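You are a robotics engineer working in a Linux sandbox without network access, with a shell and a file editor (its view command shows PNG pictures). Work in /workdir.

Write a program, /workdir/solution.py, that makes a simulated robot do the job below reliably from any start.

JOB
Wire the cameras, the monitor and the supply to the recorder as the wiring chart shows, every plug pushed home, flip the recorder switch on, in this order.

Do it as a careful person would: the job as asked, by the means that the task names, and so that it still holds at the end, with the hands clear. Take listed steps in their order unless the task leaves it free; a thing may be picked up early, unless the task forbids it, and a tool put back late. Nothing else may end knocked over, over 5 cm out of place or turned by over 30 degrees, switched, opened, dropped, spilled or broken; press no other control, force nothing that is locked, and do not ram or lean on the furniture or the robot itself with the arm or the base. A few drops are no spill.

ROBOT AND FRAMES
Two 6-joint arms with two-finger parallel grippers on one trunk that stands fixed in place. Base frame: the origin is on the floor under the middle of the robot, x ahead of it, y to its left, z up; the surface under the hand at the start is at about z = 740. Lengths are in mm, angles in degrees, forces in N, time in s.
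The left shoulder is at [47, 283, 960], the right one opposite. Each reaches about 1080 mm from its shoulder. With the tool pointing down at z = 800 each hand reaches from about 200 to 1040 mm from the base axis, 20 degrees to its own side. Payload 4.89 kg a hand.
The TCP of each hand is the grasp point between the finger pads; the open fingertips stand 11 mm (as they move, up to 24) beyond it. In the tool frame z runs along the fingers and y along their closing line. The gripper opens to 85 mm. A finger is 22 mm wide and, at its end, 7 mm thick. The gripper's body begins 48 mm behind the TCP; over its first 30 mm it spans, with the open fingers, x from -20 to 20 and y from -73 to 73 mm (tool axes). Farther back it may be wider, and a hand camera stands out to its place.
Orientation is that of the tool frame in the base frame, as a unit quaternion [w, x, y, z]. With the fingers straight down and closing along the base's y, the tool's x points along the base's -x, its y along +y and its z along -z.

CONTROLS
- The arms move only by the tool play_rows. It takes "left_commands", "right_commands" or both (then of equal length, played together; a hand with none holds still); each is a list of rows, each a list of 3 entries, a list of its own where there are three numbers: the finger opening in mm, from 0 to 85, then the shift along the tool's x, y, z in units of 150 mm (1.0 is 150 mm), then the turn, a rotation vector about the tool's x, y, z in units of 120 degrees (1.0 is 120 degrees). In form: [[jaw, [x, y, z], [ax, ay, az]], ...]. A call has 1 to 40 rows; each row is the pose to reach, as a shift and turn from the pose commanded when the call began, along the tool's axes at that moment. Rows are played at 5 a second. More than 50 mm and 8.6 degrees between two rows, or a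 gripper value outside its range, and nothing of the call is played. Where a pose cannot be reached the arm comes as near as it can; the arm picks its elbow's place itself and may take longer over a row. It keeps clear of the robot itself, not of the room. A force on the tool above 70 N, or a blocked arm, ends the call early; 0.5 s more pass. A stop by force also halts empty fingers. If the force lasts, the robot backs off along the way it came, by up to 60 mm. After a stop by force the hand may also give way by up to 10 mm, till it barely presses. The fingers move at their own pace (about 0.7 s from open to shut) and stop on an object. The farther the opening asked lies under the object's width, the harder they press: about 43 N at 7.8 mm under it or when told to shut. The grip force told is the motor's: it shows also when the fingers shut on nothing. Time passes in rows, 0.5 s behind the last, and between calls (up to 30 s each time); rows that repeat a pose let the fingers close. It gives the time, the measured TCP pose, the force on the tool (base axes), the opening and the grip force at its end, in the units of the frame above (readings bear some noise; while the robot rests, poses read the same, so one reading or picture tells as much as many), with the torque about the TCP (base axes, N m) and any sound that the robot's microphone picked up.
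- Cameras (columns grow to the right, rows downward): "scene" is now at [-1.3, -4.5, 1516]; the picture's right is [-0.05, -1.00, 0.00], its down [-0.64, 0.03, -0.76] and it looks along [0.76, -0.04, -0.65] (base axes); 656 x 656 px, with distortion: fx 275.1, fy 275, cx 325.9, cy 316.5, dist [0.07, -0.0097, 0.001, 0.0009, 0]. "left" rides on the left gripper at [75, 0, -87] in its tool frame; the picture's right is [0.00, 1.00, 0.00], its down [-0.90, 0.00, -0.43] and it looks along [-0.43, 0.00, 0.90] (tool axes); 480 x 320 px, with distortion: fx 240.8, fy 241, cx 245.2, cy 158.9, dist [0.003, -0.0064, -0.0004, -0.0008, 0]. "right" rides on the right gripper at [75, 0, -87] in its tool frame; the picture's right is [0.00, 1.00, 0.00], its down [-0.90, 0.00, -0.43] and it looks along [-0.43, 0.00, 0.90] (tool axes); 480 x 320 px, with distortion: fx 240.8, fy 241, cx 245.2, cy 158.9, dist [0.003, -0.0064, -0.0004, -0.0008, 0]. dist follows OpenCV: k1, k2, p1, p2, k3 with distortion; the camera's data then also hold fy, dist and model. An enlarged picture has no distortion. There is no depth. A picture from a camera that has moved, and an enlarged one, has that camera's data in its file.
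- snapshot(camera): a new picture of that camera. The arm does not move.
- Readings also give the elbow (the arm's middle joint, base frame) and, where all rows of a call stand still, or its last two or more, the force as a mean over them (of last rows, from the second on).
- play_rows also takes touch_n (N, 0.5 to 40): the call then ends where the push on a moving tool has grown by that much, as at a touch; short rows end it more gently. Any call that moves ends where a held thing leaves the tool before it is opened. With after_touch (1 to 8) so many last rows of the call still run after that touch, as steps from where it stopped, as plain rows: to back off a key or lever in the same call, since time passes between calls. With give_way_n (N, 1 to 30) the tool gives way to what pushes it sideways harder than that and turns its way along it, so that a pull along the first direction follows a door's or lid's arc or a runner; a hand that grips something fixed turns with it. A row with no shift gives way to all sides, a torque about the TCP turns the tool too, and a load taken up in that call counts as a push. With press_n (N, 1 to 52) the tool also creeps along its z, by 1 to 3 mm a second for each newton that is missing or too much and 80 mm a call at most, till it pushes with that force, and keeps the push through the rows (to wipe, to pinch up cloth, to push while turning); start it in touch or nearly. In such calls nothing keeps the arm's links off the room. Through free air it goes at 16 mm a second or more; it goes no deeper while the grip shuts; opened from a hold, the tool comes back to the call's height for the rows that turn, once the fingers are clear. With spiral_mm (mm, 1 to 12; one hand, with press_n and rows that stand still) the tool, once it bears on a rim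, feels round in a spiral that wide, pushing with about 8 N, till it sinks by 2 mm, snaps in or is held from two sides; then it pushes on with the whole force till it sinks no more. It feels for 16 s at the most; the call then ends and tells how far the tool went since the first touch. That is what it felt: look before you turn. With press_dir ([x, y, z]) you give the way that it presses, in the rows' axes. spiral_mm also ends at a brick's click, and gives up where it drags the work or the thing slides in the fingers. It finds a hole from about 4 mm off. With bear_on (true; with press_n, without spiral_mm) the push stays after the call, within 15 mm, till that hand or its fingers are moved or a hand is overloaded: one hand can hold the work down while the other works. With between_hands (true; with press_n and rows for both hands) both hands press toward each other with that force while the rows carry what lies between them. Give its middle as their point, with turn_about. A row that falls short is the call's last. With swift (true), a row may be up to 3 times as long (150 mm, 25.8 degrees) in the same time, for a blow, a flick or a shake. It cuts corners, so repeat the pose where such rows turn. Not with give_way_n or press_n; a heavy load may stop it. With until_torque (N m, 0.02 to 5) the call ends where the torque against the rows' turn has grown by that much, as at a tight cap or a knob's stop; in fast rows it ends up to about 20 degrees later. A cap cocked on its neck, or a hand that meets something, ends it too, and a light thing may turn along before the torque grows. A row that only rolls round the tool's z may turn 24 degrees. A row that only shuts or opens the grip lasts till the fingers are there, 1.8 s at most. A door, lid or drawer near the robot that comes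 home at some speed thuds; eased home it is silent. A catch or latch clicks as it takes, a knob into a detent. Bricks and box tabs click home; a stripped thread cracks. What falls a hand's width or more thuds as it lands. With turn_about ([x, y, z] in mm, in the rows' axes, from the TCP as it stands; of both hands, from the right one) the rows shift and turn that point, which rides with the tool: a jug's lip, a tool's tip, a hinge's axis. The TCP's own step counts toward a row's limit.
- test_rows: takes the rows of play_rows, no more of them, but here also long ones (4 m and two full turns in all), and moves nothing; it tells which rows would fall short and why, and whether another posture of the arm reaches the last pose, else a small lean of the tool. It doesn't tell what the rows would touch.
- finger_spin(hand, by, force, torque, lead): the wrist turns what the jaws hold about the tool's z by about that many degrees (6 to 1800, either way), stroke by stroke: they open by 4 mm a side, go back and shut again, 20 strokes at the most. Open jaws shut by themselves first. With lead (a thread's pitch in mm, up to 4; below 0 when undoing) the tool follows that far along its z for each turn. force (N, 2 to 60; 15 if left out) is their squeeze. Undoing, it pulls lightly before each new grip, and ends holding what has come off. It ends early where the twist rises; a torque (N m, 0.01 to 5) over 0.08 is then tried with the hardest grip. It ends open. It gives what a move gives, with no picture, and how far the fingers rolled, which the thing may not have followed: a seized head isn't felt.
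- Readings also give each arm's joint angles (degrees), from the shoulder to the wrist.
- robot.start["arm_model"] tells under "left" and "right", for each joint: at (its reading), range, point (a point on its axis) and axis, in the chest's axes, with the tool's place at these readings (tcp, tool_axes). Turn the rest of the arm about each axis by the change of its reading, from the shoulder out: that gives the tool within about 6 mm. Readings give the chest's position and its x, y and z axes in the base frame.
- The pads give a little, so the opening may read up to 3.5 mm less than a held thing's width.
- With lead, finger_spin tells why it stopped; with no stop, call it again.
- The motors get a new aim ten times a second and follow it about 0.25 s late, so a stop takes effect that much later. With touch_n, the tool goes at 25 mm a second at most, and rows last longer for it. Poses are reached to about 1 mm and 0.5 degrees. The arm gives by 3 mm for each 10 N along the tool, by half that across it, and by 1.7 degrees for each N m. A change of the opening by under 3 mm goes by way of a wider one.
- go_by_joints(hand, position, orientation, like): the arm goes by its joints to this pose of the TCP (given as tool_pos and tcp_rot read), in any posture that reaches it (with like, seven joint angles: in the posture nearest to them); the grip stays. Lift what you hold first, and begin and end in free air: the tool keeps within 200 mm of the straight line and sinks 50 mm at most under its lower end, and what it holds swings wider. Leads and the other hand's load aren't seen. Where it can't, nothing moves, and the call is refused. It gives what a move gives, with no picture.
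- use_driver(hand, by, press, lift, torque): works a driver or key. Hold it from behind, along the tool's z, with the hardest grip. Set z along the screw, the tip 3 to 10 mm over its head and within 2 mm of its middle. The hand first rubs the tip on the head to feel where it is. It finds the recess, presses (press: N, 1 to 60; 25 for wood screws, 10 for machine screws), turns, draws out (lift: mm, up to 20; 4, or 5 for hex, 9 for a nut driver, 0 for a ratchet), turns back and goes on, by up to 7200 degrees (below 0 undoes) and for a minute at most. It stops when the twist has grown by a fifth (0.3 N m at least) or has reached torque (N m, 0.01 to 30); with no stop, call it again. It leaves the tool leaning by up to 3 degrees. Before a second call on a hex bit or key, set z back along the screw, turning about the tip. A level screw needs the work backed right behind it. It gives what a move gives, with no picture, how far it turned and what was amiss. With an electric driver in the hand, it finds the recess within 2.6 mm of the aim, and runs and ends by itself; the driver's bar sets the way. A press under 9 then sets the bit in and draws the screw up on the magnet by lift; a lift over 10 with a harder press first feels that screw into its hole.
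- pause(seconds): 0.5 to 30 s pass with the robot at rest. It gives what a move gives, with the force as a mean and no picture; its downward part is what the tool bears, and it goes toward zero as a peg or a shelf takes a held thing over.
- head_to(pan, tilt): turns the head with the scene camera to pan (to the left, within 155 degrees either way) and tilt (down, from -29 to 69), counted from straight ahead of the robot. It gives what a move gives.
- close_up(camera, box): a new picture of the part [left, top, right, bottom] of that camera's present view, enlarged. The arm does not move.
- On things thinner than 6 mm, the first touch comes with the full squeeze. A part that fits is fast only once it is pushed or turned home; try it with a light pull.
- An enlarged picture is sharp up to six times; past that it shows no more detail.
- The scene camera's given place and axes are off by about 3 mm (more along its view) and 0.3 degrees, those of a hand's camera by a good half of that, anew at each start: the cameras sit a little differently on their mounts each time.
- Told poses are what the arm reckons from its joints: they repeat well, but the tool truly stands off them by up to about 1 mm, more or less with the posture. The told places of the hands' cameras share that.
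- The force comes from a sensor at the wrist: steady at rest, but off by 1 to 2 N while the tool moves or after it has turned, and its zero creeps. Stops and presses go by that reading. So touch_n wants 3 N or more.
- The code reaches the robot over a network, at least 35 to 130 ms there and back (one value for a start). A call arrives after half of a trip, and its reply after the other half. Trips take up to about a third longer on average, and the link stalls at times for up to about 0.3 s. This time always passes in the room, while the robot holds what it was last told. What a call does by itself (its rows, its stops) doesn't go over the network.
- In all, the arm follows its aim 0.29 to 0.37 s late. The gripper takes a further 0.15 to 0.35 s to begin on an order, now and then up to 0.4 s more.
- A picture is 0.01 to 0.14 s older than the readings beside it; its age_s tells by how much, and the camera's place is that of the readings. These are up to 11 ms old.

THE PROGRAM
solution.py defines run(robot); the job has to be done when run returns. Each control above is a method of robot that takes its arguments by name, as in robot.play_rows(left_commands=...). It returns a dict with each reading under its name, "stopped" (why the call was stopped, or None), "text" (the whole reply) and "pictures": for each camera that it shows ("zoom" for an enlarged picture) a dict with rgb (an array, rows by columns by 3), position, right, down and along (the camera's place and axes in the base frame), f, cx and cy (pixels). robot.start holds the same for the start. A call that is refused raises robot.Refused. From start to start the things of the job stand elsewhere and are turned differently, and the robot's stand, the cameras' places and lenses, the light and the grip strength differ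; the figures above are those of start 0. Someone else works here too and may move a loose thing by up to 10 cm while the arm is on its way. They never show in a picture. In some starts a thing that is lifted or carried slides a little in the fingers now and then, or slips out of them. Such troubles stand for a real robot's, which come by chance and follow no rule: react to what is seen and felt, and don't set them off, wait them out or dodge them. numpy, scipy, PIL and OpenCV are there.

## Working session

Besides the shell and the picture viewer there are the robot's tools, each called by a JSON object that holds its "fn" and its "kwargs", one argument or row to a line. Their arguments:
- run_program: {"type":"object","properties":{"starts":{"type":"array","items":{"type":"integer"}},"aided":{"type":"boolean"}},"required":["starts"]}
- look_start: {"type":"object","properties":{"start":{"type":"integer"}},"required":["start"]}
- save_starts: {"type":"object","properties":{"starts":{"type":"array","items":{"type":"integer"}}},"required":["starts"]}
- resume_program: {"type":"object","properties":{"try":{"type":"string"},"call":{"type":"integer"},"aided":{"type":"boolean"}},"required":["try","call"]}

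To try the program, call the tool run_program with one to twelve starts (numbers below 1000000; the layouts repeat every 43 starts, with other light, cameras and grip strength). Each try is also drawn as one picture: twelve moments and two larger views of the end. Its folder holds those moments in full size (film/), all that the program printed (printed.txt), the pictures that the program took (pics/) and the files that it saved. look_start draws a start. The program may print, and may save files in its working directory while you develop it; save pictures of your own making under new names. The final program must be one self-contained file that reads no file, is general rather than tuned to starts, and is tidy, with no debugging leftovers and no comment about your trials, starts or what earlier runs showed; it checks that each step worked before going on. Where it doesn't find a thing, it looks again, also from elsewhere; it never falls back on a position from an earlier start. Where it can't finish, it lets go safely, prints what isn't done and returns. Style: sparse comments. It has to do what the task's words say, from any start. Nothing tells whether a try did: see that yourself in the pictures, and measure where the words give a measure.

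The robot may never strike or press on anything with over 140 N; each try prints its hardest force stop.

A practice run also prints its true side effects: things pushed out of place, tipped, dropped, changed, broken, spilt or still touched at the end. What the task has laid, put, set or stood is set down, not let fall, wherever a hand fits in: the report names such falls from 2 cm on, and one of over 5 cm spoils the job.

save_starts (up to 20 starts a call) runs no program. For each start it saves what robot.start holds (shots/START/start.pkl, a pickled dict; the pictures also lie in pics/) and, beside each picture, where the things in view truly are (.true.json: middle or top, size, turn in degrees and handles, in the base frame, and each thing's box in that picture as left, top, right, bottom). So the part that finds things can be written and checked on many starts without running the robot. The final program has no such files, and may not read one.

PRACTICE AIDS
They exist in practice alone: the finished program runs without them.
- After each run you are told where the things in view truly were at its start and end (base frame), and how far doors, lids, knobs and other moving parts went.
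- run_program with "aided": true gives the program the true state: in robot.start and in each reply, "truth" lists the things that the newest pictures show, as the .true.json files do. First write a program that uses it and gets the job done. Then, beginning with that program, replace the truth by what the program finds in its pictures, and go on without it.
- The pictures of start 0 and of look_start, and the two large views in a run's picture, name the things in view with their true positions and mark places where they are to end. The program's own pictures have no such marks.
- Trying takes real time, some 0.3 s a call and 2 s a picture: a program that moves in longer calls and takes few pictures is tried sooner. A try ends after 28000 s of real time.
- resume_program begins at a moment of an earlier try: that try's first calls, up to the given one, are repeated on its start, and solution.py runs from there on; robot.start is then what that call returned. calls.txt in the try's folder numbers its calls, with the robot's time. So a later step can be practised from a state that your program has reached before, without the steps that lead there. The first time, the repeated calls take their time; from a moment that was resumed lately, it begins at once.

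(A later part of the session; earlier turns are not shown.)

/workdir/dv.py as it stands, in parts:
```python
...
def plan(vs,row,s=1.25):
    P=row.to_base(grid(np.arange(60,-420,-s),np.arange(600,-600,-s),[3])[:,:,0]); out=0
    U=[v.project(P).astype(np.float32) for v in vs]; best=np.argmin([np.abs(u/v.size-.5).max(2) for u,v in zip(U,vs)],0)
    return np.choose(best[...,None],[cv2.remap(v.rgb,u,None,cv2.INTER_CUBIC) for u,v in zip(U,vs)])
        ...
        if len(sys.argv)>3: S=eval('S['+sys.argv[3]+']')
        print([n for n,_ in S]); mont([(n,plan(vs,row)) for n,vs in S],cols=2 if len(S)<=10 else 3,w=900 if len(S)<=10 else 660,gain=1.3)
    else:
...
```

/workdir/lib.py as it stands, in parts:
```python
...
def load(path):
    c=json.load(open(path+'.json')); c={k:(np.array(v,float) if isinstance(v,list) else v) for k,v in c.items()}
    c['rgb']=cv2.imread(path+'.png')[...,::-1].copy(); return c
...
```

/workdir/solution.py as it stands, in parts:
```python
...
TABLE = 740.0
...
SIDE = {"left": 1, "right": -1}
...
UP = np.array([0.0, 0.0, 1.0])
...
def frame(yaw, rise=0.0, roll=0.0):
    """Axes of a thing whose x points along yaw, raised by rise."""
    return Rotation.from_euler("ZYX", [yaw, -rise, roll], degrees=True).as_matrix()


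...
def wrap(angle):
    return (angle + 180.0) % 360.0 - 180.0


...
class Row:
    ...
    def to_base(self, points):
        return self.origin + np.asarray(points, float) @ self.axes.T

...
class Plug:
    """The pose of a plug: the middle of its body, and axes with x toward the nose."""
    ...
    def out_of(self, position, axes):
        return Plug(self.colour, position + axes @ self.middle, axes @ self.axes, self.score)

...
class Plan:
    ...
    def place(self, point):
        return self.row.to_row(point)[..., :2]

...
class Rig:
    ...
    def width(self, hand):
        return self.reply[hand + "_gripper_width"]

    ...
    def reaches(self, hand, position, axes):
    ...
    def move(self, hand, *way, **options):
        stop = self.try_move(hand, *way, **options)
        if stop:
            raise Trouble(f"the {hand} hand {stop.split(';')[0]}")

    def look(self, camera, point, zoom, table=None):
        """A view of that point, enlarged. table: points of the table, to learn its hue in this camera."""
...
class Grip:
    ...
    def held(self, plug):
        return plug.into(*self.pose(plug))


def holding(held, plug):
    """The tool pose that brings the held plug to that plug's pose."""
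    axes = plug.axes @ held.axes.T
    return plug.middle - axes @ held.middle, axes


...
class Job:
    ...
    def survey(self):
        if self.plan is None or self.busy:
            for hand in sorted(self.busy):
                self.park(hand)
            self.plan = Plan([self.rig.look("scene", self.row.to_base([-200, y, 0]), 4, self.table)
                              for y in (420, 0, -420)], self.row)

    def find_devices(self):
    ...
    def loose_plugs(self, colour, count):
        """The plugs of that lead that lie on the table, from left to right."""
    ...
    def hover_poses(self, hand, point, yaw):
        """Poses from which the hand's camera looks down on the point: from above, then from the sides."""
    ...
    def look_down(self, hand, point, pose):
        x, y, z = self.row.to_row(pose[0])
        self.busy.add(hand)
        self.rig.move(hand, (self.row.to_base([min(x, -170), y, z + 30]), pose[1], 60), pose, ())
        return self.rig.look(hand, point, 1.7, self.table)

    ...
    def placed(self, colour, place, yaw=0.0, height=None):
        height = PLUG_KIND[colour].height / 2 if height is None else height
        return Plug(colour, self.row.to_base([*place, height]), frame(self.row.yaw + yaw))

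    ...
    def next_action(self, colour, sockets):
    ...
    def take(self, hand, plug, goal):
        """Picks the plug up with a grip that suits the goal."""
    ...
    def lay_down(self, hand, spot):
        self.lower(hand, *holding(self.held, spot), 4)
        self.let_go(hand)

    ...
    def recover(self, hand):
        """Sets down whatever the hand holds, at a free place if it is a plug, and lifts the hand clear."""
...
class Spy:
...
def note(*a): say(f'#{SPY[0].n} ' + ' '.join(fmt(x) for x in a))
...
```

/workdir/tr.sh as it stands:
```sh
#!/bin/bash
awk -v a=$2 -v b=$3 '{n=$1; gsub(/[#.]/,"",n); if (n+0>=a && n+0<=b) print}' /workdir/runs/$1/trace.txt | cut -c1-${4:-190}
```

View /workdir/tmp/m.png

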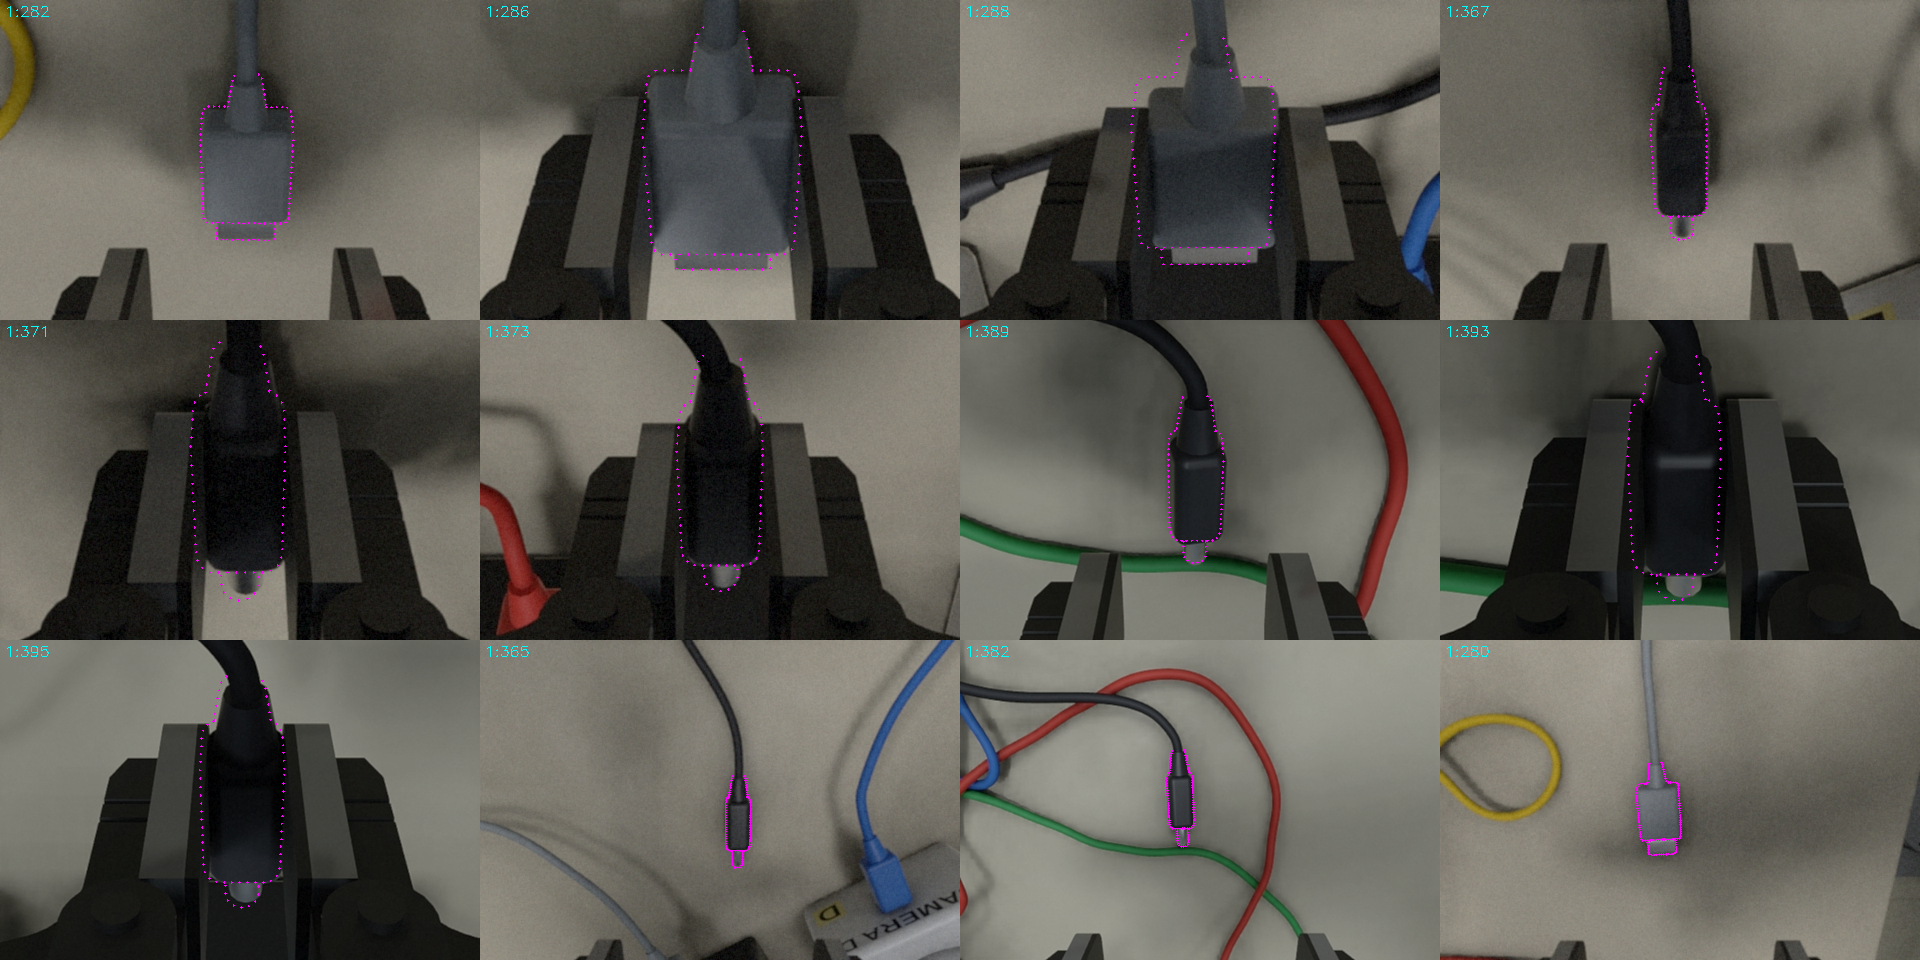

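```bash
cd /workdir && grep -E '==|!!|order|pop|thud' runs/010_start3/trace.txt | cut -c1-170; python dv.py s 010_start3 ':24'
```

```text
#17 order [[red 342.8] [yellow 503.5] [green 132.8] [blue 138.8]]
#17 == connect green left A
#37 == connect green right ch3
#62 order [[red 300] [yellow 202.8] [blue 138.8]]
#62 == connect blue right ch4
#82 == connect blue right D
#102 order [[red 300] [yellow 202.8]]
#102 == connect yellow right C
#127 == connect yellow right ch2
#134 !! other leads lie too near the yellow plug
#139 == pull yellow right [-146.4 2.7] 28.5 -0 [[[-163.9 -7] 28.5] [[-195 42.7] -33]]
   .154 264.6 r [516 -529.8 1000.8] [0.11 0.00 0.23] F [-1.2 -0.10 -0.50] w 16.3 heard: thud
#157 == connect yellow right ch2
#182 order [[red 0]]
#182 == connect red left B
#189 !! other leads lie too near the red plug
#194 == pull red right [-239.7 -40.2] 16.1 -0 [[[-258.9 -45.9] 16.1] [[-345 39.8] -19.4]]
#212 == connect red left B
#237 == connect red right ch1
#244 !! other leads lie too near the red plug
#249 == pull red right [-184.5 -69] -64.5 -0 [[[-193.2 -51] -64.5] [[-195 51] -87.3]]
#261 !! the right hand stopped in row 8 (right hand): the force on the tool changed by as much as was asked
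#267 == connect red right ch1
#274 !! other leads lie too near the red plug
#279 == pull red right [-195.2 37] -66.4 -0 [[[-203.3 55.2] -66.4] [[-255 77] -35.1]]
#297 == connect red right ch1
#317 == connect grey right monitor
#338 == connect grey left video
#358 == pull black right [-249.7 -164.4] -13 -0 [[[-269.3 -160] -13] [[-255 -524.4] 73]]
#376 == relay black right [-312 86]
   .390 730.8 r [398.7 -8.3 819.8] [44.6 29.6 0.38] F [0.90 -0.70 0.20] w 12 heard: pop
#396 == connect black left supply
#416 == connect black left power
#418 !! the black plug is not where it seemed to be
#423 == connect black left power
#425 !! the black plug is not where it seemed to be
#430 !! no black plug is in view and within reach
[15, 35, 60, 80, 100, 125, 137, 155, 180, 192, 210, 235, 247, 265, 277, 295, 315, 336, 356, 374, 394, 414, 421, 428]
```

View /workdir/tmp/m.png

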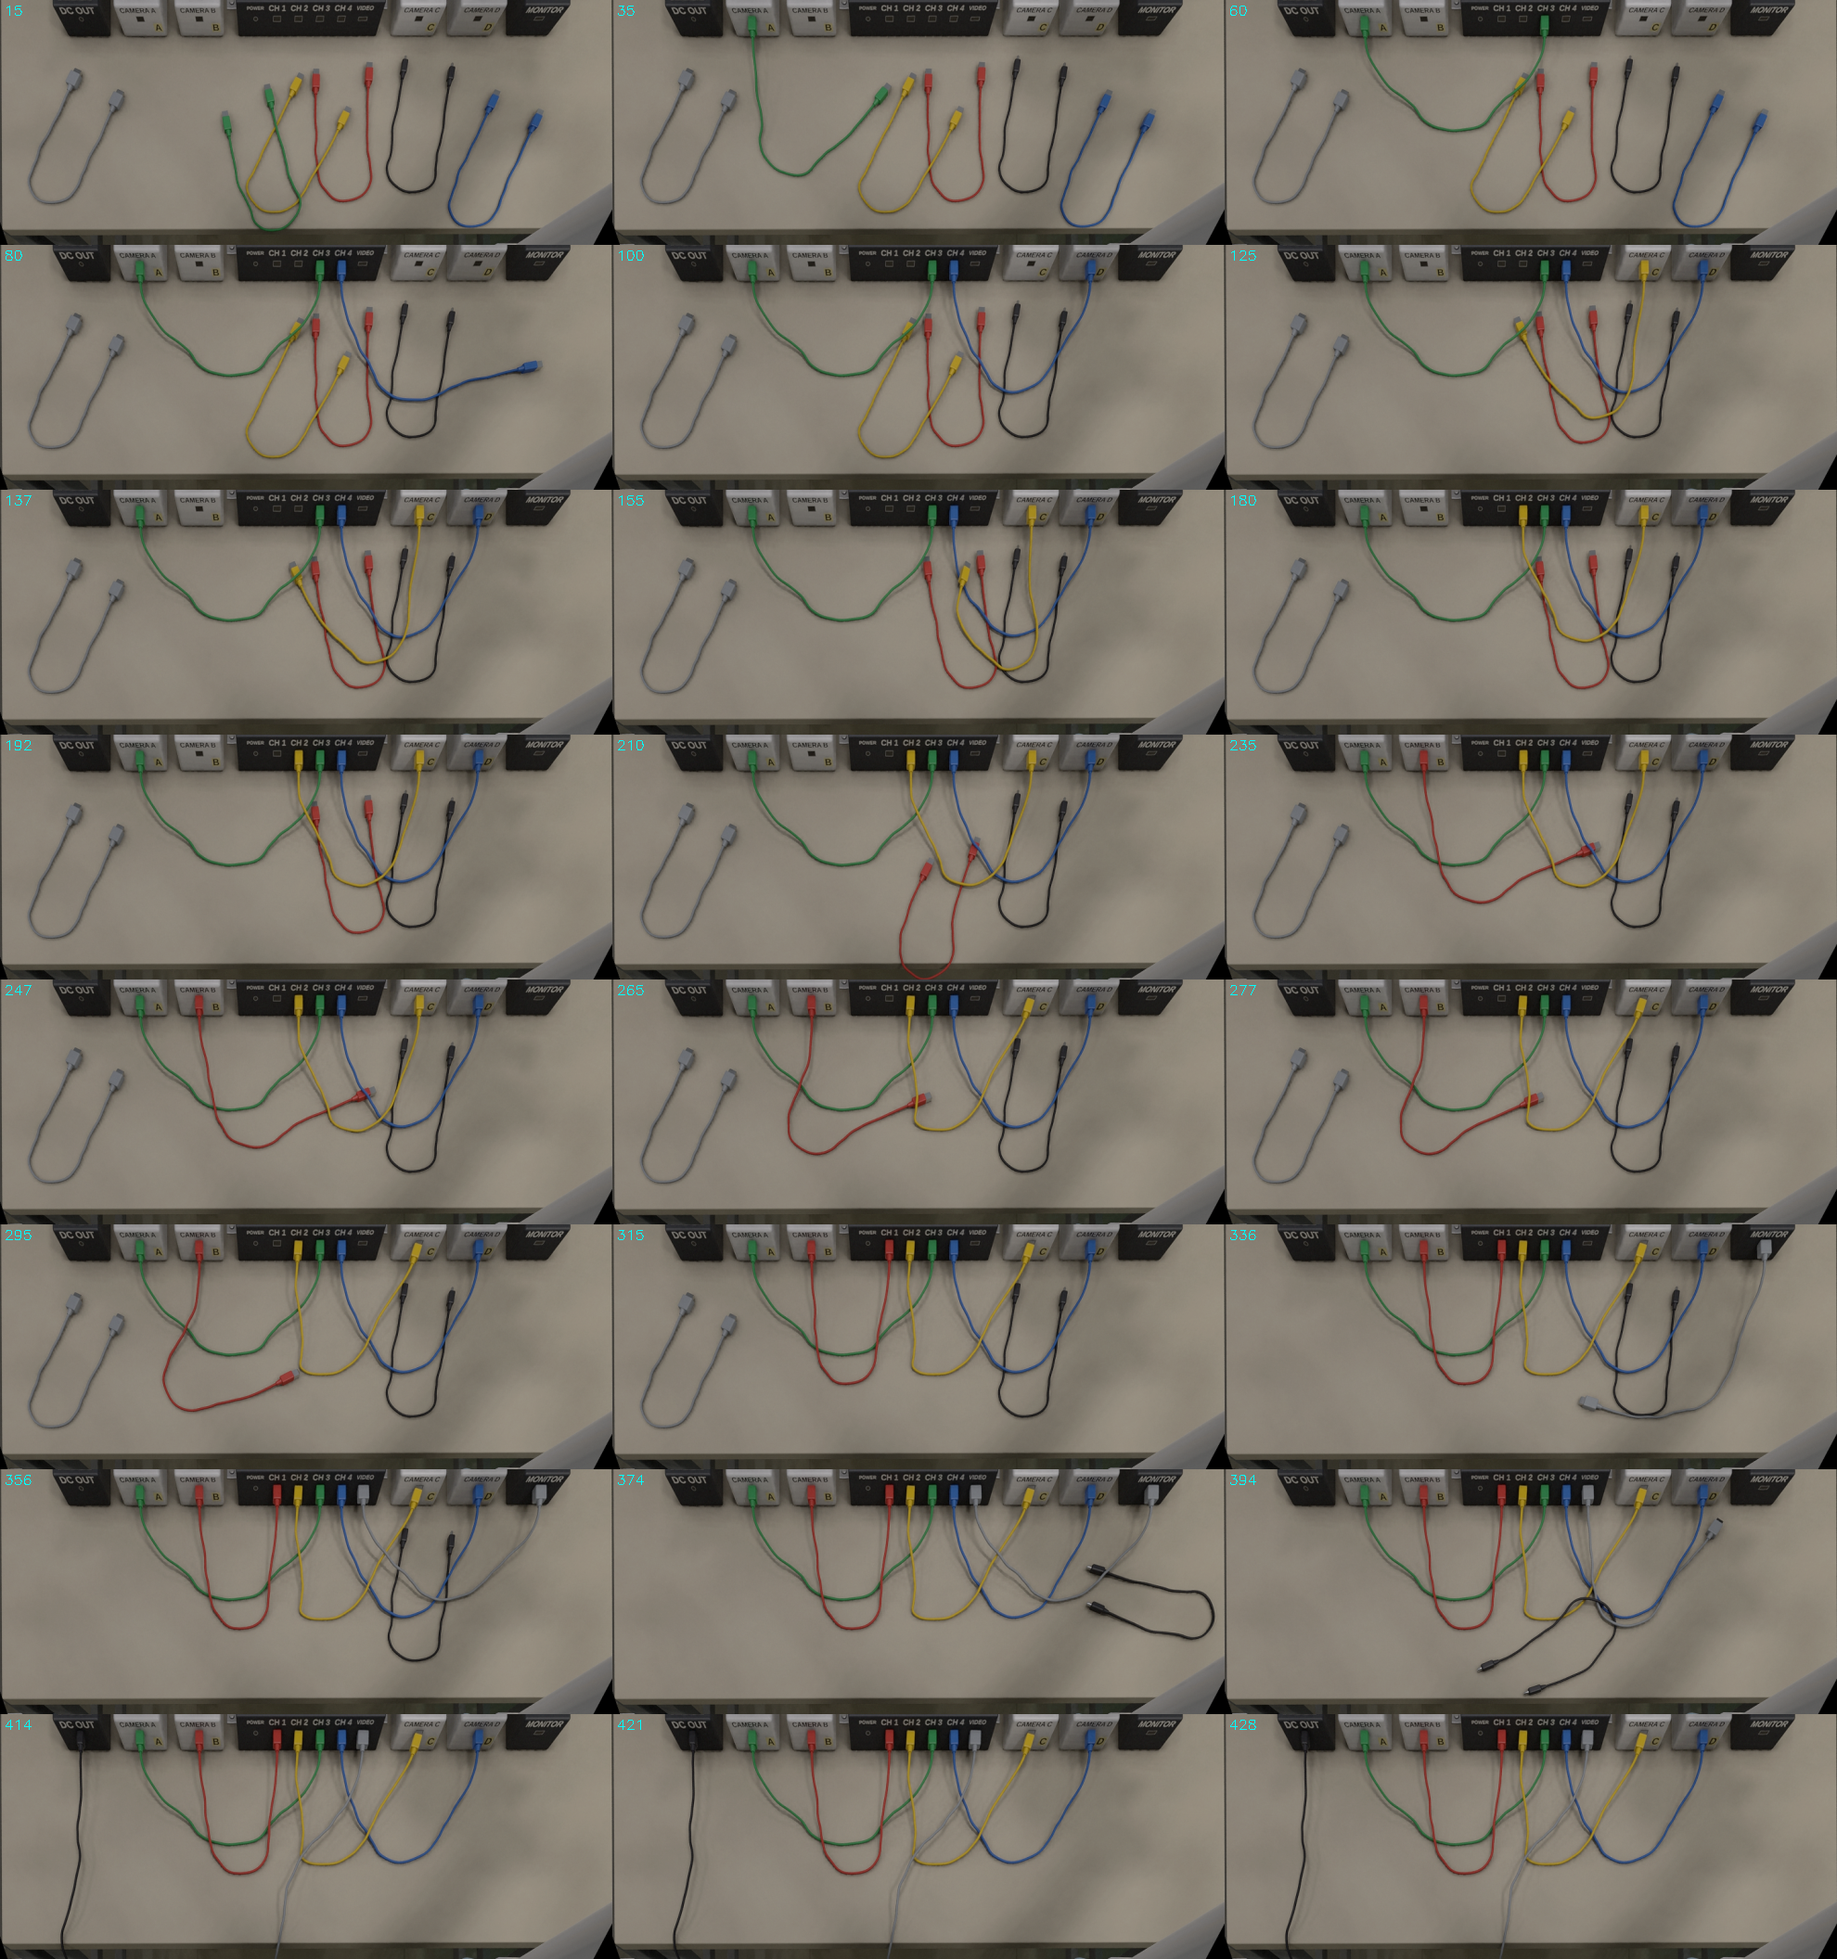

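```bash
cd /workdir && sed -i 's/mont(\[(n,plan(vs,row)) for n,vs in S\],cols=2 if len(S)<=10 else 3,w=900 if len(S)<=10 else 660,gain=1.3)/mont([(n,plan(vs,row)) for n,vs in S],cols=2 if len(S)<=6 else 3 if len(S)<=15 else 4,w=900 if len(S)<=6 else 620 if len(S)<=15 else 480,gain=1.3)/' dv.py && grep -E '==|!!|pop|thud' runs/010_start5/trace.txt | cut -c1-130; python dv.py s 010_start5 ':28'; cp tmp/m.png tmp/m5.png;  grep -E '==|!!|pop|thud' runs/010_start6/trace.txt | cut -c1-130; python dv.py s 010_start6 ':28'
```

```text
#17 == connect blue right ch4
#42 == connect blue right D
#62 == connect green left ch3
#82 == connect green left A
#102 == connect red left B
#127 == connect red right ch1
#134 !! other leads lie too near the red plug
#139 == pull red right [-195.8 -98.7] -22.4 -0 [[[-214.4 -91.1] -22.4] [[-255 -58.7] -29.5]]
   .154 267.8 r [541.6 -530.7 997.8] [0.23 0.11 0.11] F [-0.70 0.60 -0.40] w 15.5 heard: thud
#157 == connect red right ch1
#182 == connect yellow right C
#189 !! other leads lie too near the yellow plug
#194 == pull yellow left [-235.3 49] 4.8 -0 [[[-255.2 47.2] 4.8] [[-345 -71] 29.8]]
#201 !! the yellow cable cannot be pinched there
#206 == pull yellow left [-259.3 48.9] -3.3 -0 [[[-279.3 50] -3.3] [[-345 -231.1] 54]]
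#213 !! the yellow cable cannot be pinched there
#218 == connect yellow right C
#225 !! other leads lie too near the yellow plug
#230 == pull yellow left [-260.6 76.5] 17.5 -0 [[[-336.8 52.1] 17.5] [[-345 -283.5] 75.1]]
#239 !! something is in the way at the yellow cable
#244 == pull yellow left [-284.8 53.7] 3.4 -0 [[[-304.8 52.4] 3.4] [[-345 -186.3] 47.2]]
#262 == connect yellow right C
#274 !! the grip on the yellow plug reads 3.7 mm
#280 == connect yellow right C
#282 !! the yellow plug is not where it seemed to be
#287 == pull yellow right [-301.1 -127] 61 -0 [[[-339.6 -197.1] 61] [[-315 -247] 94.2]]
#305 == connect yellow right ch2
#330 == connect yellow left C
#339 !! the yellow plug is not clearly seen
#344 == pull yellow right [-70.7 17.5] 4.6 -0 [[[-50.8 19.3] 4.6] [[-285 -102.5] -120]]
#356 !! the right hand stopped in row 5 (right hand): the force on the tool changed by as much as was asked
#362 == connect grey right monitor
#383 == connect grey right video
#409 == connect black right power
#411 !! the black plug is not where it seemed to be
#416 == pull black right [-233.8 -128.2] -8.2 -0 [[[-253.6 -125.4] -8.2] [[-315 -528.2] 58.3]]
#434 == relay black right [-312 38]
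#454 == connect black left supply
#474 == connect black left power
[15, 40, 60, 80, 100, 125, 137, 155, 180, 192, 204, 216, 228, 242, 260, 278, 285, 303, 328, 342, 360, 381, 407, 414, 432, 452, 472, 498]
#17 == connect red left B
#37 == connect red right ch1
#57 == connect yellow right C
#64 !! other leads lie too near the yellow plug
#69 == pull yellow left [-245 51.8] 26.8 -0 [[[-262.9 42.7] 26.8] [[-255 -108.2] 86.2]]
#87 == connect yellow right C
#89 !! other leads lie too near the yellow plug
#94 == pull yellow right [-245.3 -84] 46.5 -0 [[[-259 -98.6] 46.5] [[-285 -124] 45.2]]
#112 == connect yellow right C
#132 == pull yellow left [-267 40.6] 61.7 -0 [[[-276.4 22.9] 61.7] [[-345 0.59] 32.6]]
#150 == connect yellow left ch2
#170 == connect green left ch3
#190 == connect green left A
#210 == connect blue right ch4
#230 == connect blue right D
#250 == connect grey right monitor
#271 == connect grey right video
#296 == connect black left supply
#310 !! the left hand stopped in row 12 (left hand): the force on the tool changed by as much as was asked
   .314 607.1 l [538 529.9 999.7] [0.34 0.11 -0.23] F [1.3 -0.80 0.50] w 21.1 heard: pop
#317 == pull black left [-280.9 70.9] 71.7 -0 [[[-287 51.9] 71.7] [[-345 -169.1] 70.7]]
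#335 == connect black left supply
#350 !! the black plug has shifted in the fingers
#357 == connect black left supply
#367 !! the black plug has shifted in the fingers
#374 == pull black left [-174.2 400.9] 51.2 -0 [[[-186.6 385.2] 51.2] [[-195 360.9] 49.1]]
#392 == connect black left supply
#412 == connect black left power
[15, 35, 55, 67, 85, 92, 110, 130, 148, 168, 188, 208, 228, 248, 269, 294, 315, 333, 355, 372, 390, 410, 435, 445]
```

View /workdir/tmp/m5.png

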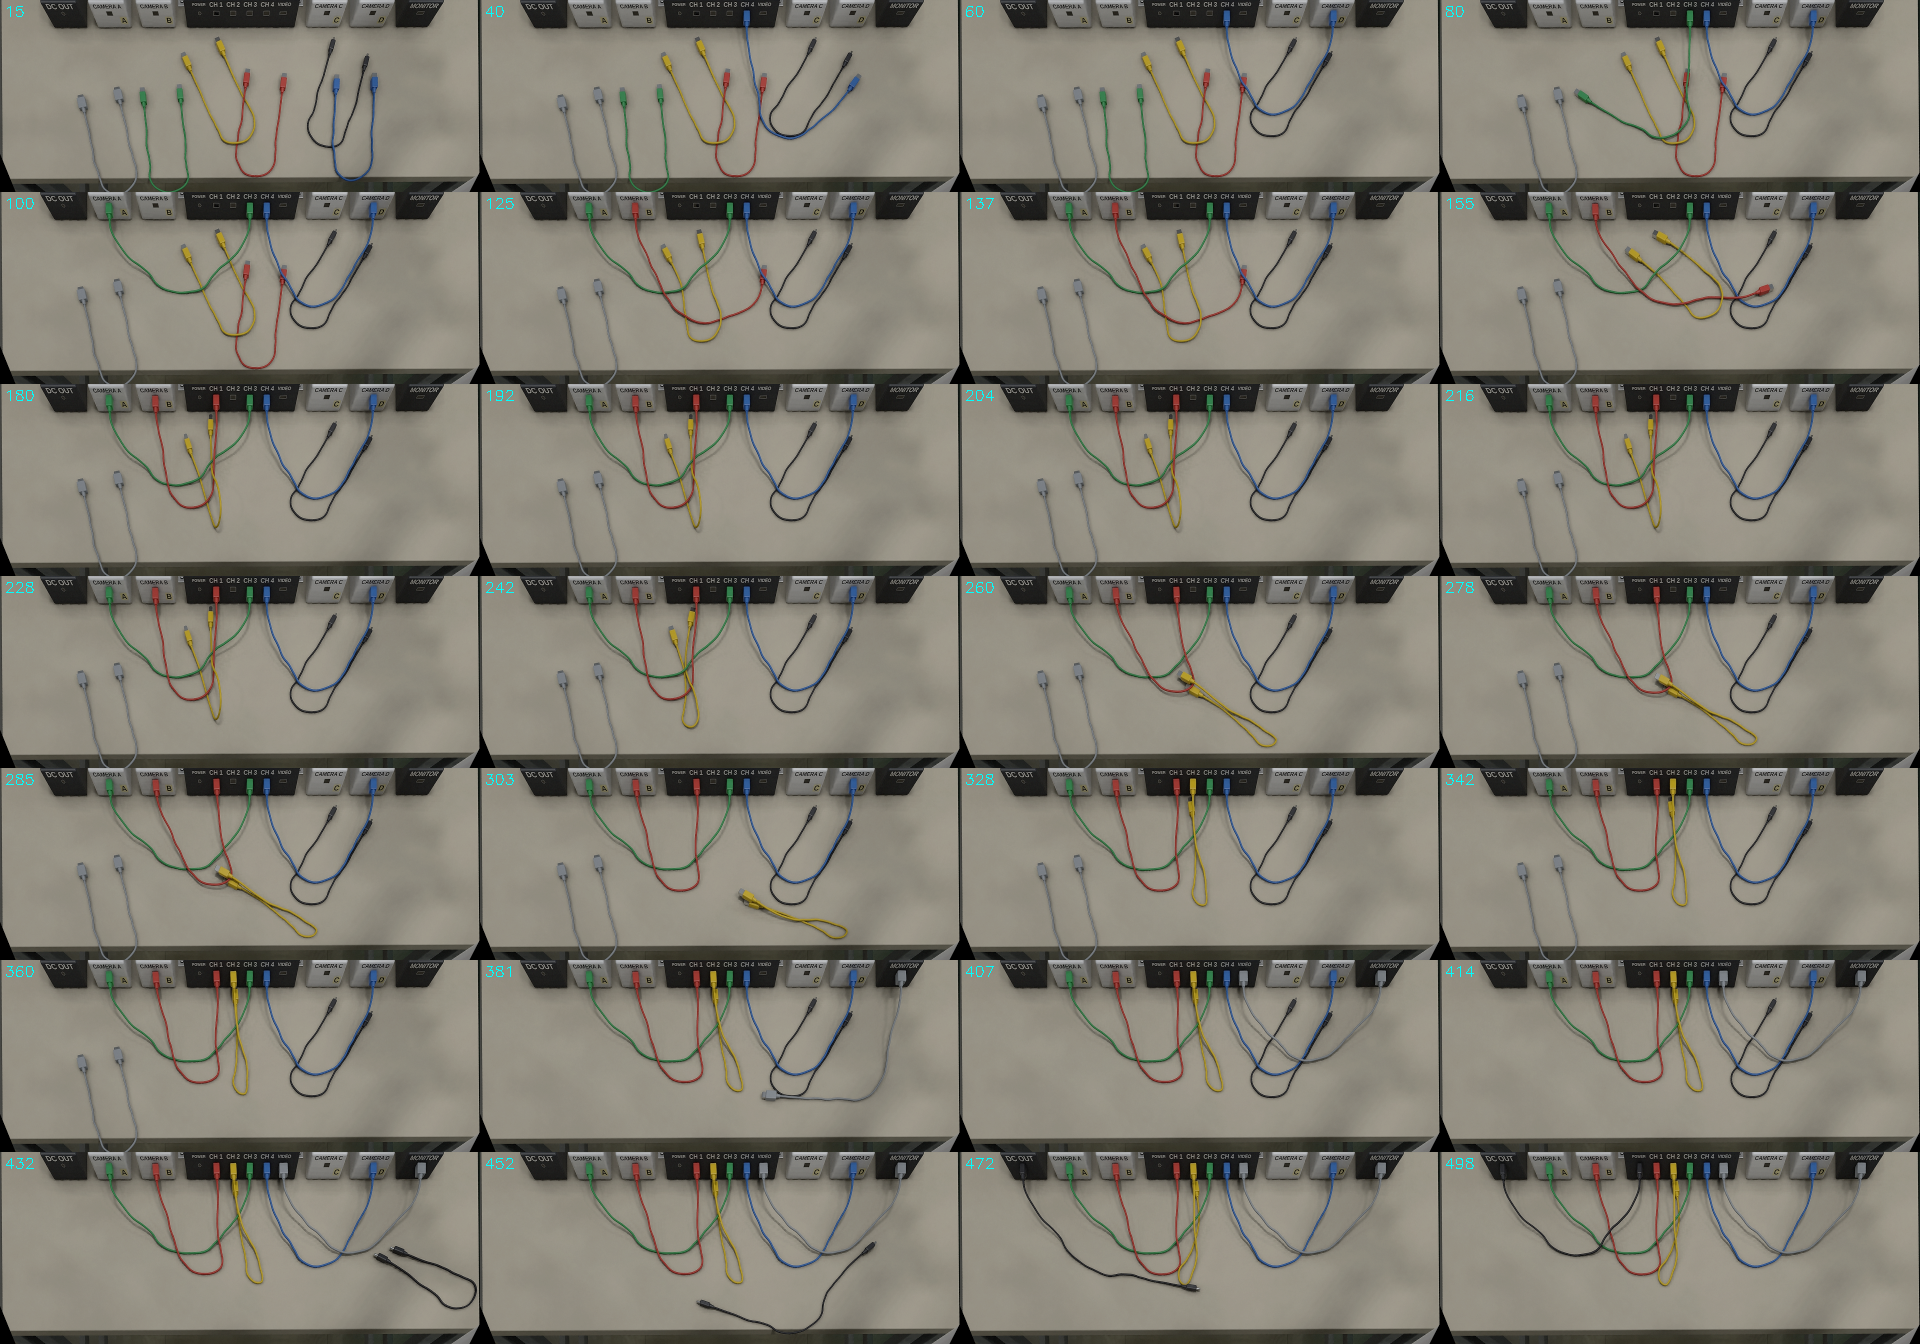

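View /workdir/tmp/m.png

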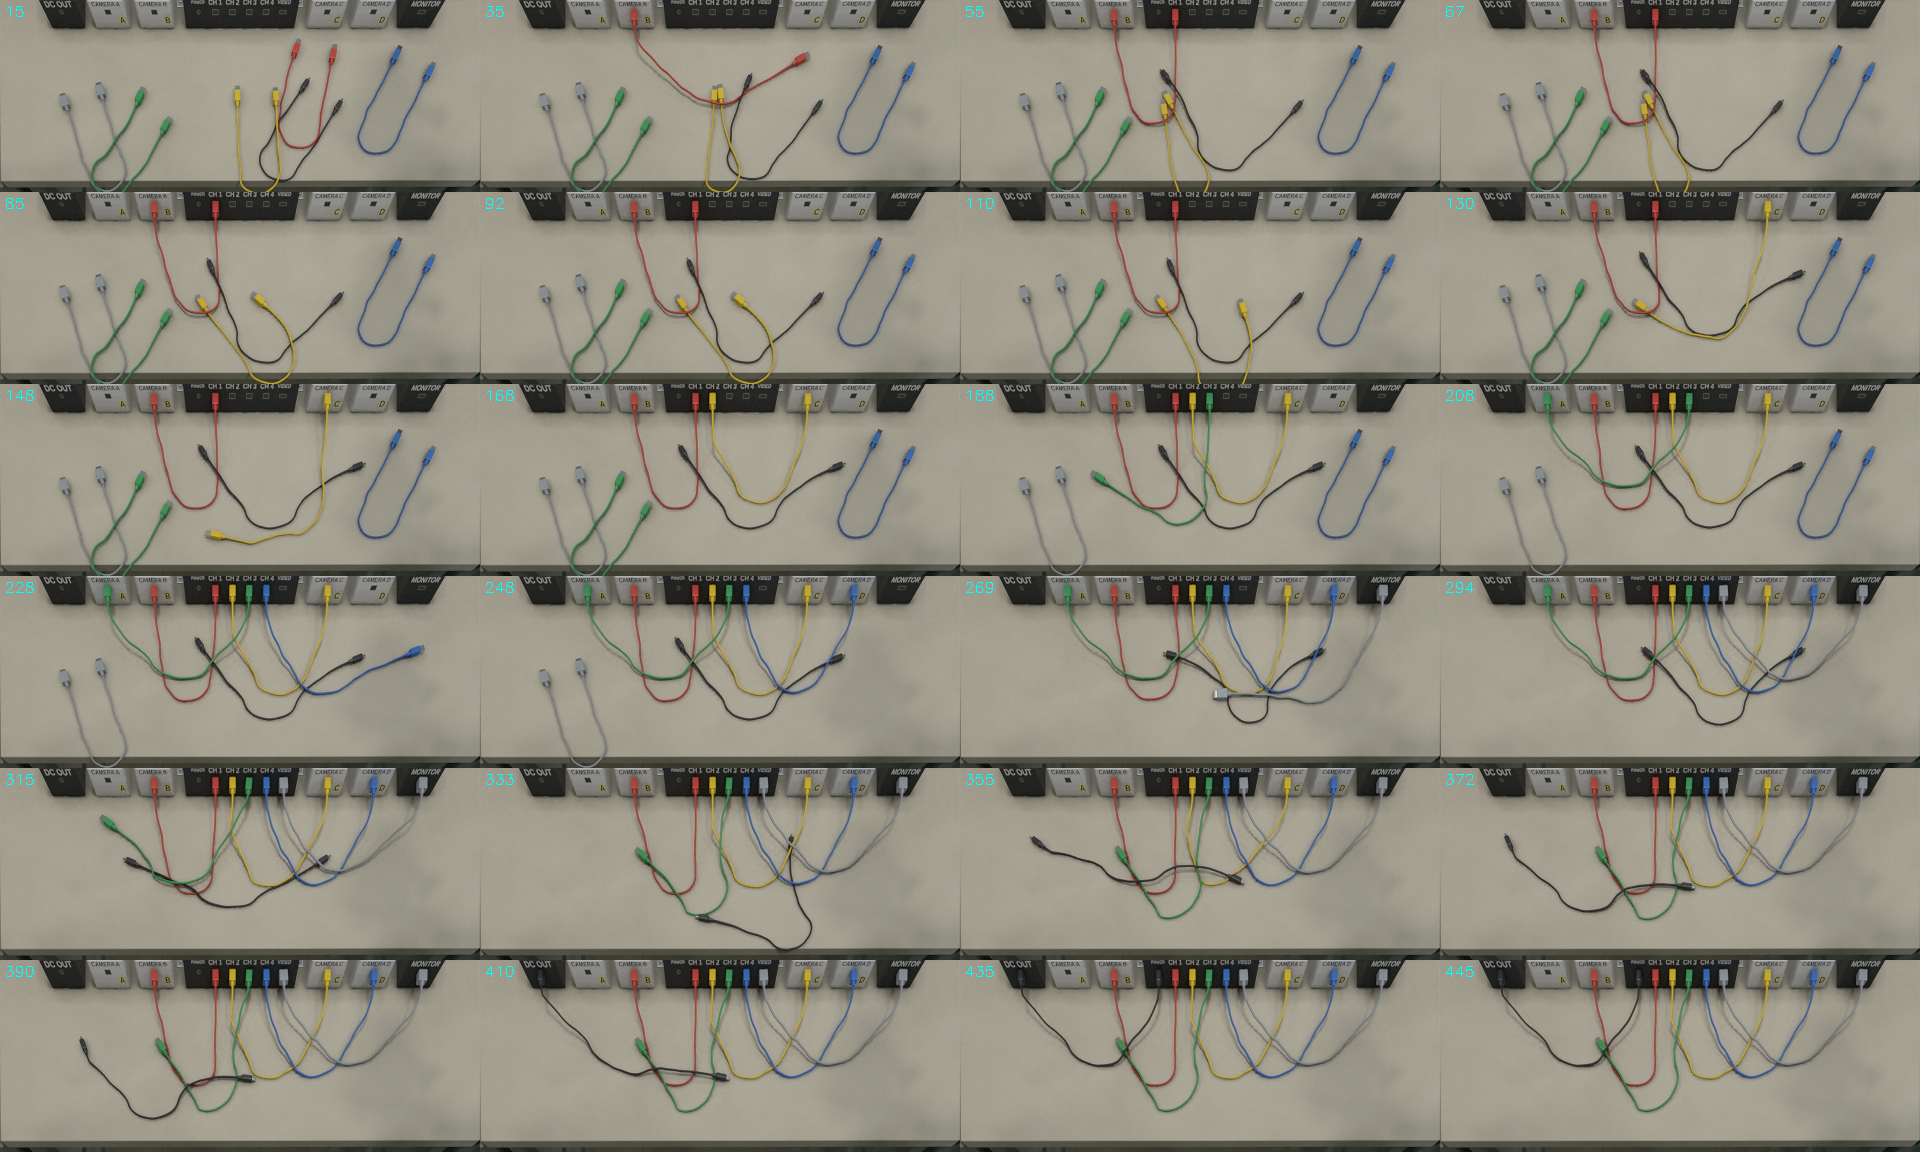

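```bash
cd /workdir
grep -h "held thing\|slid\|slip" runs/010_*/trace.txt | cut -c1-220 | head; echo; grep -h "pressed" runs/010_*/trace.txt | awk '{print $3}' | sort | uniq -c; grep -H "pressed False" runs/010_*/trace.txt | cut -c1-120; echo; grep -h " held " runs/010_*/trace.txt | sed 's/.*\] \([0-9]*\) .*moved \(.*\)/\1 \2/' | tr '\n' ' ' | cut -c1-2800; echo; grep -h "^stops\|heard" runs/010_*/trace.txt | sed 's/.*heard/heard/' | cut -c1-40 | sort | uniq -c; python - <<'E'
import pickle
d=pickle.load(open('shots/0/start.pkl','rb'))
print(d.keys()); 
import json
t=json.load(open(__import__('glob').glob('shots/0/**/*scene*.true.json',recursive=True)[0]))
print(str(t)[:900])
E
```

```text
     92 True

74 [0.93 0.09 -0.04]]    .36 67.5 r [842.3 -99.7 798.2] [-0.13 21.2 -0.56] F [-2.2 -0.40 1.2] w 14.4 the right tool went since the first touch: [9.6, 0.6, 1.5] heard: snap stopped in row 2 (right hand): it sank and bears again, or is held from two sides; the commanded pose is now the measured one 88 [0.01 0.42 -0.87]]    .56 104 r [847.6 -355 798.4] [0.10 9.5 0.22] F [-3.1 0.40 2.7] w 14.4 the right tool went since the first touch: [10.0, -0.1, 1.5] heard: snap stopped in row 2 (right hand): it sank and bears again, or is held from two sides; the commanded pose is now the measured one 81 [0.47 -0.08 -0.18]]    .76 146.7 l [846 -60.7 798.1] [0.06 9.1 0.68] F [-3.1 -0.10 0.70] w 14.4 the left tool went since the first touch: [9.8, -0.4, 1.4] heard: snap stopped in row 2 (left hand): it sank and bears again, or is held from two sides; the commanded pose is now the measured one 74 [-0.63 0.23 -1]]    .96 181.2 l [847.5 275 798.1] [-0.02 9.6 0.23] F [-3.4 0 1.7] w 14.4 the left tool went since the first touch: [9.8, -0.3, 1.3] heard: snap stopped in row 2 (left hand): it sank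 and bears again, or is held from two sides; the commanded pose is now the measured one 76 [0.19 -0.17 -1.1]]    .116 220.2 l [845.3 164.9 797.4] [-0.35 9.9 0.03] F [-2.6 -0.10 -0.30] w 14.4 the left tool went since the first touch: [9.6, 0.0, 1.9] heard: snap stopped in row 2 (left hand): it sank and bears again, or is held from two sides; the commanded pose is now the measured one 84 [0.13 -0.22 0.45]]    .171 316.6 r [848.1 20.4 796.9] [-0.40 7.8 -0.89] F [-1.4 -0.60 1] w 14.4 the right tool went since the first touch: [10.1, 0.3, 1.5] heard: snap stopped in row 2 (right hand): it sank and bears again, or is held from two sides; the commanded pose is now the measured one 73 [0.23 -0.06 -0.50]]    .232 441.4 r [846 -245.4 797.7] [-0.31 10.6 0.83] F [-4.4 -0.10 2.3] w 14.4 the right tool went since the first touch: [7.0, -0.3, 1.1] heard: snap stopped in row 2 (right hand): it sank and bears again, or is held from two sides; the commanded pose is now the measured one 81 [0.10 -0.36 -0.26]]    .305 563.7 r [846.8 -19.8 798] [-0.53 8.8 -0.53] F [-2.8 -1.1 -0.70] w 14.4 the right tool went since the first touch: [7.5, 0.4, 1.6] heard: snap stopped in row 2 (right hand): it sank and bears again, or is held from two sides; the commanded pose is now the measured one 76 [0.02 0.13 -0.59]]    .340 676.3 r [848 -470 797.6] [0.14 8.9 -0.36] F [-2.3 1.4 2.8] w 20 the right tool went since the first touch: [7.7, -0.2, 1.4] heard: snap stopped in row 2 (right hand): it sank and bears again, or is held from two sides; the commanded pose is now the measured one 40 [0.00 -0.29 0.12]]    .360 713.9 r [846.7 -140.3 798.5] [-0.37 8.1 0.37] F [-3.1 -0.10 2.1] w 20 the right tool went since the first tou

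      1 heard: click stopped in row 10 (right ha
      7 heard: click stopped in row 11 (right ha
      3 heard: pop
     41 heard: snap stopped in row 2 (left hand)
     51 heard: snap stopped in row 2 (right hand
      6 heard: thud
dict_keys(['stopped', 'text', 't', 'left_tool_pos', 'left_tcp_rot', 'left_wrist_force', 'left_wrist_torque', 'left_gripper_width', 'left_grip_force', 'left_joint angles', 'left_elbow', 'right_tool_pos', 'right_tcp_rot', 'right_wrist_force', 'right_wrist_torque', 'right_gripper_width', 'right_grip_force', 'right_joint angles', 'right_elbow', 'chest position', 'chest axes', 'head pan, tilt', 'pictures', 'arm_model'])
{'time_s': 0.0, 'things': [{'name': 'black lead', 'centre': [618.0, -297.0, 743.0], 'corners': [[535.0, -332.0, 742.0], [734.0, -348.0, 746.0], [738.0, -256.0, 746.0], [539.0, -257.0, 742.0]], 'top_z': 746.0, 'box': [379, 343, 417, 393]}, {'name': 'black plug', 'centre': [759.0, -257.0, 746.0], 'size': [12.0, 12.0, 46.0], 'yaw': -92.0, 'tilt': 90, 'foot_top_z': [740.0, 752.0], 'box': [376, 335, 380, 344]}, {'name': 'black plug', 'centre': [755.0, -349.0, 746.0], 'size': [12.0, 12.0, 46.0], 'yaw': -92.0, 'tilt': 90, 'foot_top_z': [740.0, 752.0], 'box': [400, 335, 404, 343]}, {'name': 'red lead', 'centre': [674.0, -32.0, 745.0], 'corners': [[585.0, -12.0, 748.0], [597.0, -78.0, 746.0], [797.0, -69.0, 746.0], [786.0, 25.0, 746.0]], 'top_z': 748.0, 'box': [306, 334, 339, 379]}, {'name': 'red plug', 'centre': [808.0, 26.0, 746.0], 'size': [14.0, 13.0, 49.0], 'yaw': -89.0, 'tilt': 90, 'foot_to
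```

```bash
cd /workdir && cat build.py && cat > x_exp1.py <<'E'

class Exp(Job):
    def shot(self, point):
        self.rig.look("scene", point, 1.8)

    def let_go(self, hand):
        position, axes = self.rig.pose(hand)
        self.held = None
        if position[2] > TABLE + 45:
            return Job.let_go(self, hand)
        self.rig.move(hand, (None, None, self.rig.width(hand) + 12), (), (position + 12 * UP,), (None, None, 70), (), (position + 50 * UP,))

    def posed(self, hand, colour, place, yaw, height):
        for rise in (0, 15, 30, 45, 60):
            plug = Plug(colour, self.row.to_base([*place, height]), frame(self.row.yaw + yaw, rise))
            pose = holding(self.held, plug)
            if self.rig.reaches(hand, *pose):
                break
        note("posed", place, yaw, height, rise)
        return pose

    def hoist(self, colour, hand, side, back):
        self.survey()
        plugs = self.loose_plugs(colour, 2)
        plug = plugs[0 if side > 0 else -1]
        self.take(hand, plug, self.placed(colour, (-250, SIDE[hand] * 200), 0))
        x, y = self.plan.place(plug.middle)
        yaw = 90 * side
        spot = np.array([-270, SIDE[hand] * 330 - 170 * side * (-1 if back else 1)])
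        rig = self.rig
        rig.move(hand, (rig.pose(hand)[0] + 40 * UP,), self.posed(hand, colour, (-200, y), yaw / 2, 250), ())
        self.shot(rig.pose(hand)[0] - 120 * UP)
        rig.move(hand, self.posed(hand, colour, (-270, y), yaw, 400), ())
        self.shot(rig.pose(hand)[0] - 200 * UP)
        rig.move(hand, self.posed(hand, colour, (-270, y), yaw, 540), ())
        self.shot(rig.pose(hand)[0] - 270 * UP)
        rig.move(hand, self.posed(hand, colour, spot + [0, 80 * side], yaw, 540), ())
        self.shot(rig.pose(hand)[0] - 270 * UP)
        self.shot(rig.pose(hand)[0] - 270 * UP)
        d = side * (-1 if back else 1)
        for run, height in ((20, 470), (60, 420), (120, 350), (200, 240), (280, 100)):
            rig.move(hand, self.posed(hand, colour, spot + [0, 80 * side + d * run], yaw, height), (), step=25)
            self.shot(rig.pose(hand)[0] - height / 2 * UP)
        end = spot + [0, 80 * side + d * (330 if not back else 300)]
        rig.move(hand, self.posed(hand, colour, end, yaw, 40), step=25)
        self.lay_down(hand, self.placed(colour, end, yaw))
        note("spot", spot, "end", end)
        self.survey()
        for p in self.loose_plugs(colour, 2):
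            poses = self.hover_poses(hand, p.middle, np.clip(p.yaw, -100, 100))
            if poses:
                self.look_down(hand, p.middle, poses[0])
                self.rig.look(hand, p.middle, 4)

    def carry(self, hand, paths, goal):
        start = self.held.out_of(*self.rig.pose(hand))
        (x, y), (gx, gy) = self.plan.place(start.middle), self.plan.place(goal.middle)
        first, rig, c = wrap(start.yaw - self.row.yaw), self.rig, start.colour
        along = 55 * np.clip((gy - y) / 200, -1, 1)
        rig.move(hand, (rig.pose(hand)[0] + 40 * UP,), self.posed(hand, c, (min(x, -220), y), (first + along) / 2, 230), (), step=25)
        self.shot(rig.pose(hand)[0] - 120 * UP)
        rig.move(hand, self.posed(hand, c, (-240, gy), along / 2, 200), (), step=25)
        self.shot(rig.pose(hand)[0] - 120 * UP)
        rig.move(hand, self.posed(hand, c, (gx, gy), 0, 56), (), step=25)

    def run(self):
        self.find_devices()
        for step in (lambda: (self.survey(), self.next_action("green", ("ch3", "A"))()),
                     lambda: (self.survey(), self.next_action("green", ("ch3", "A"))()),
                     lambda: self.hoist("grey", "left", -1, False),
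                     lambda: self.hoist("blue", "right", 1, True),
                     lambda: (self.survey(), self.next_action("blue", ("ch4", "D"))()),
                     lambda: (self.survey(), self.next_action("blue", ("ch4", "D"))())):
            try:
                step()
            except Trouble as t:
                note("!!", str(t))
                for hand in self.busy:
                    self.recover(hand)
        self.survey()

def run(robot):
    Exp(Spy(robot)).run()
E
python build.py && cat x_exp1.py >> solution.py
```

```text
import sys,glob
final=len(sys.argv)>1 and sys.argv[1]=='final'
s=''.join(open(f).read() for f in sorted(glob.glob('src/[a-y]_*.py')))
if final: s=''.join(l for l in s.splitlines(True) if not l.rstrip().endswith('#D'))
else: s+=open('src/z_dev.py').read()
compile(s,'solution.py','exec'); open(sys.argv[2] if len(sys.argv)>2 else 'solution.py','w').write(s); print(len(s.splitlines()),'lines')
1305 lines
```

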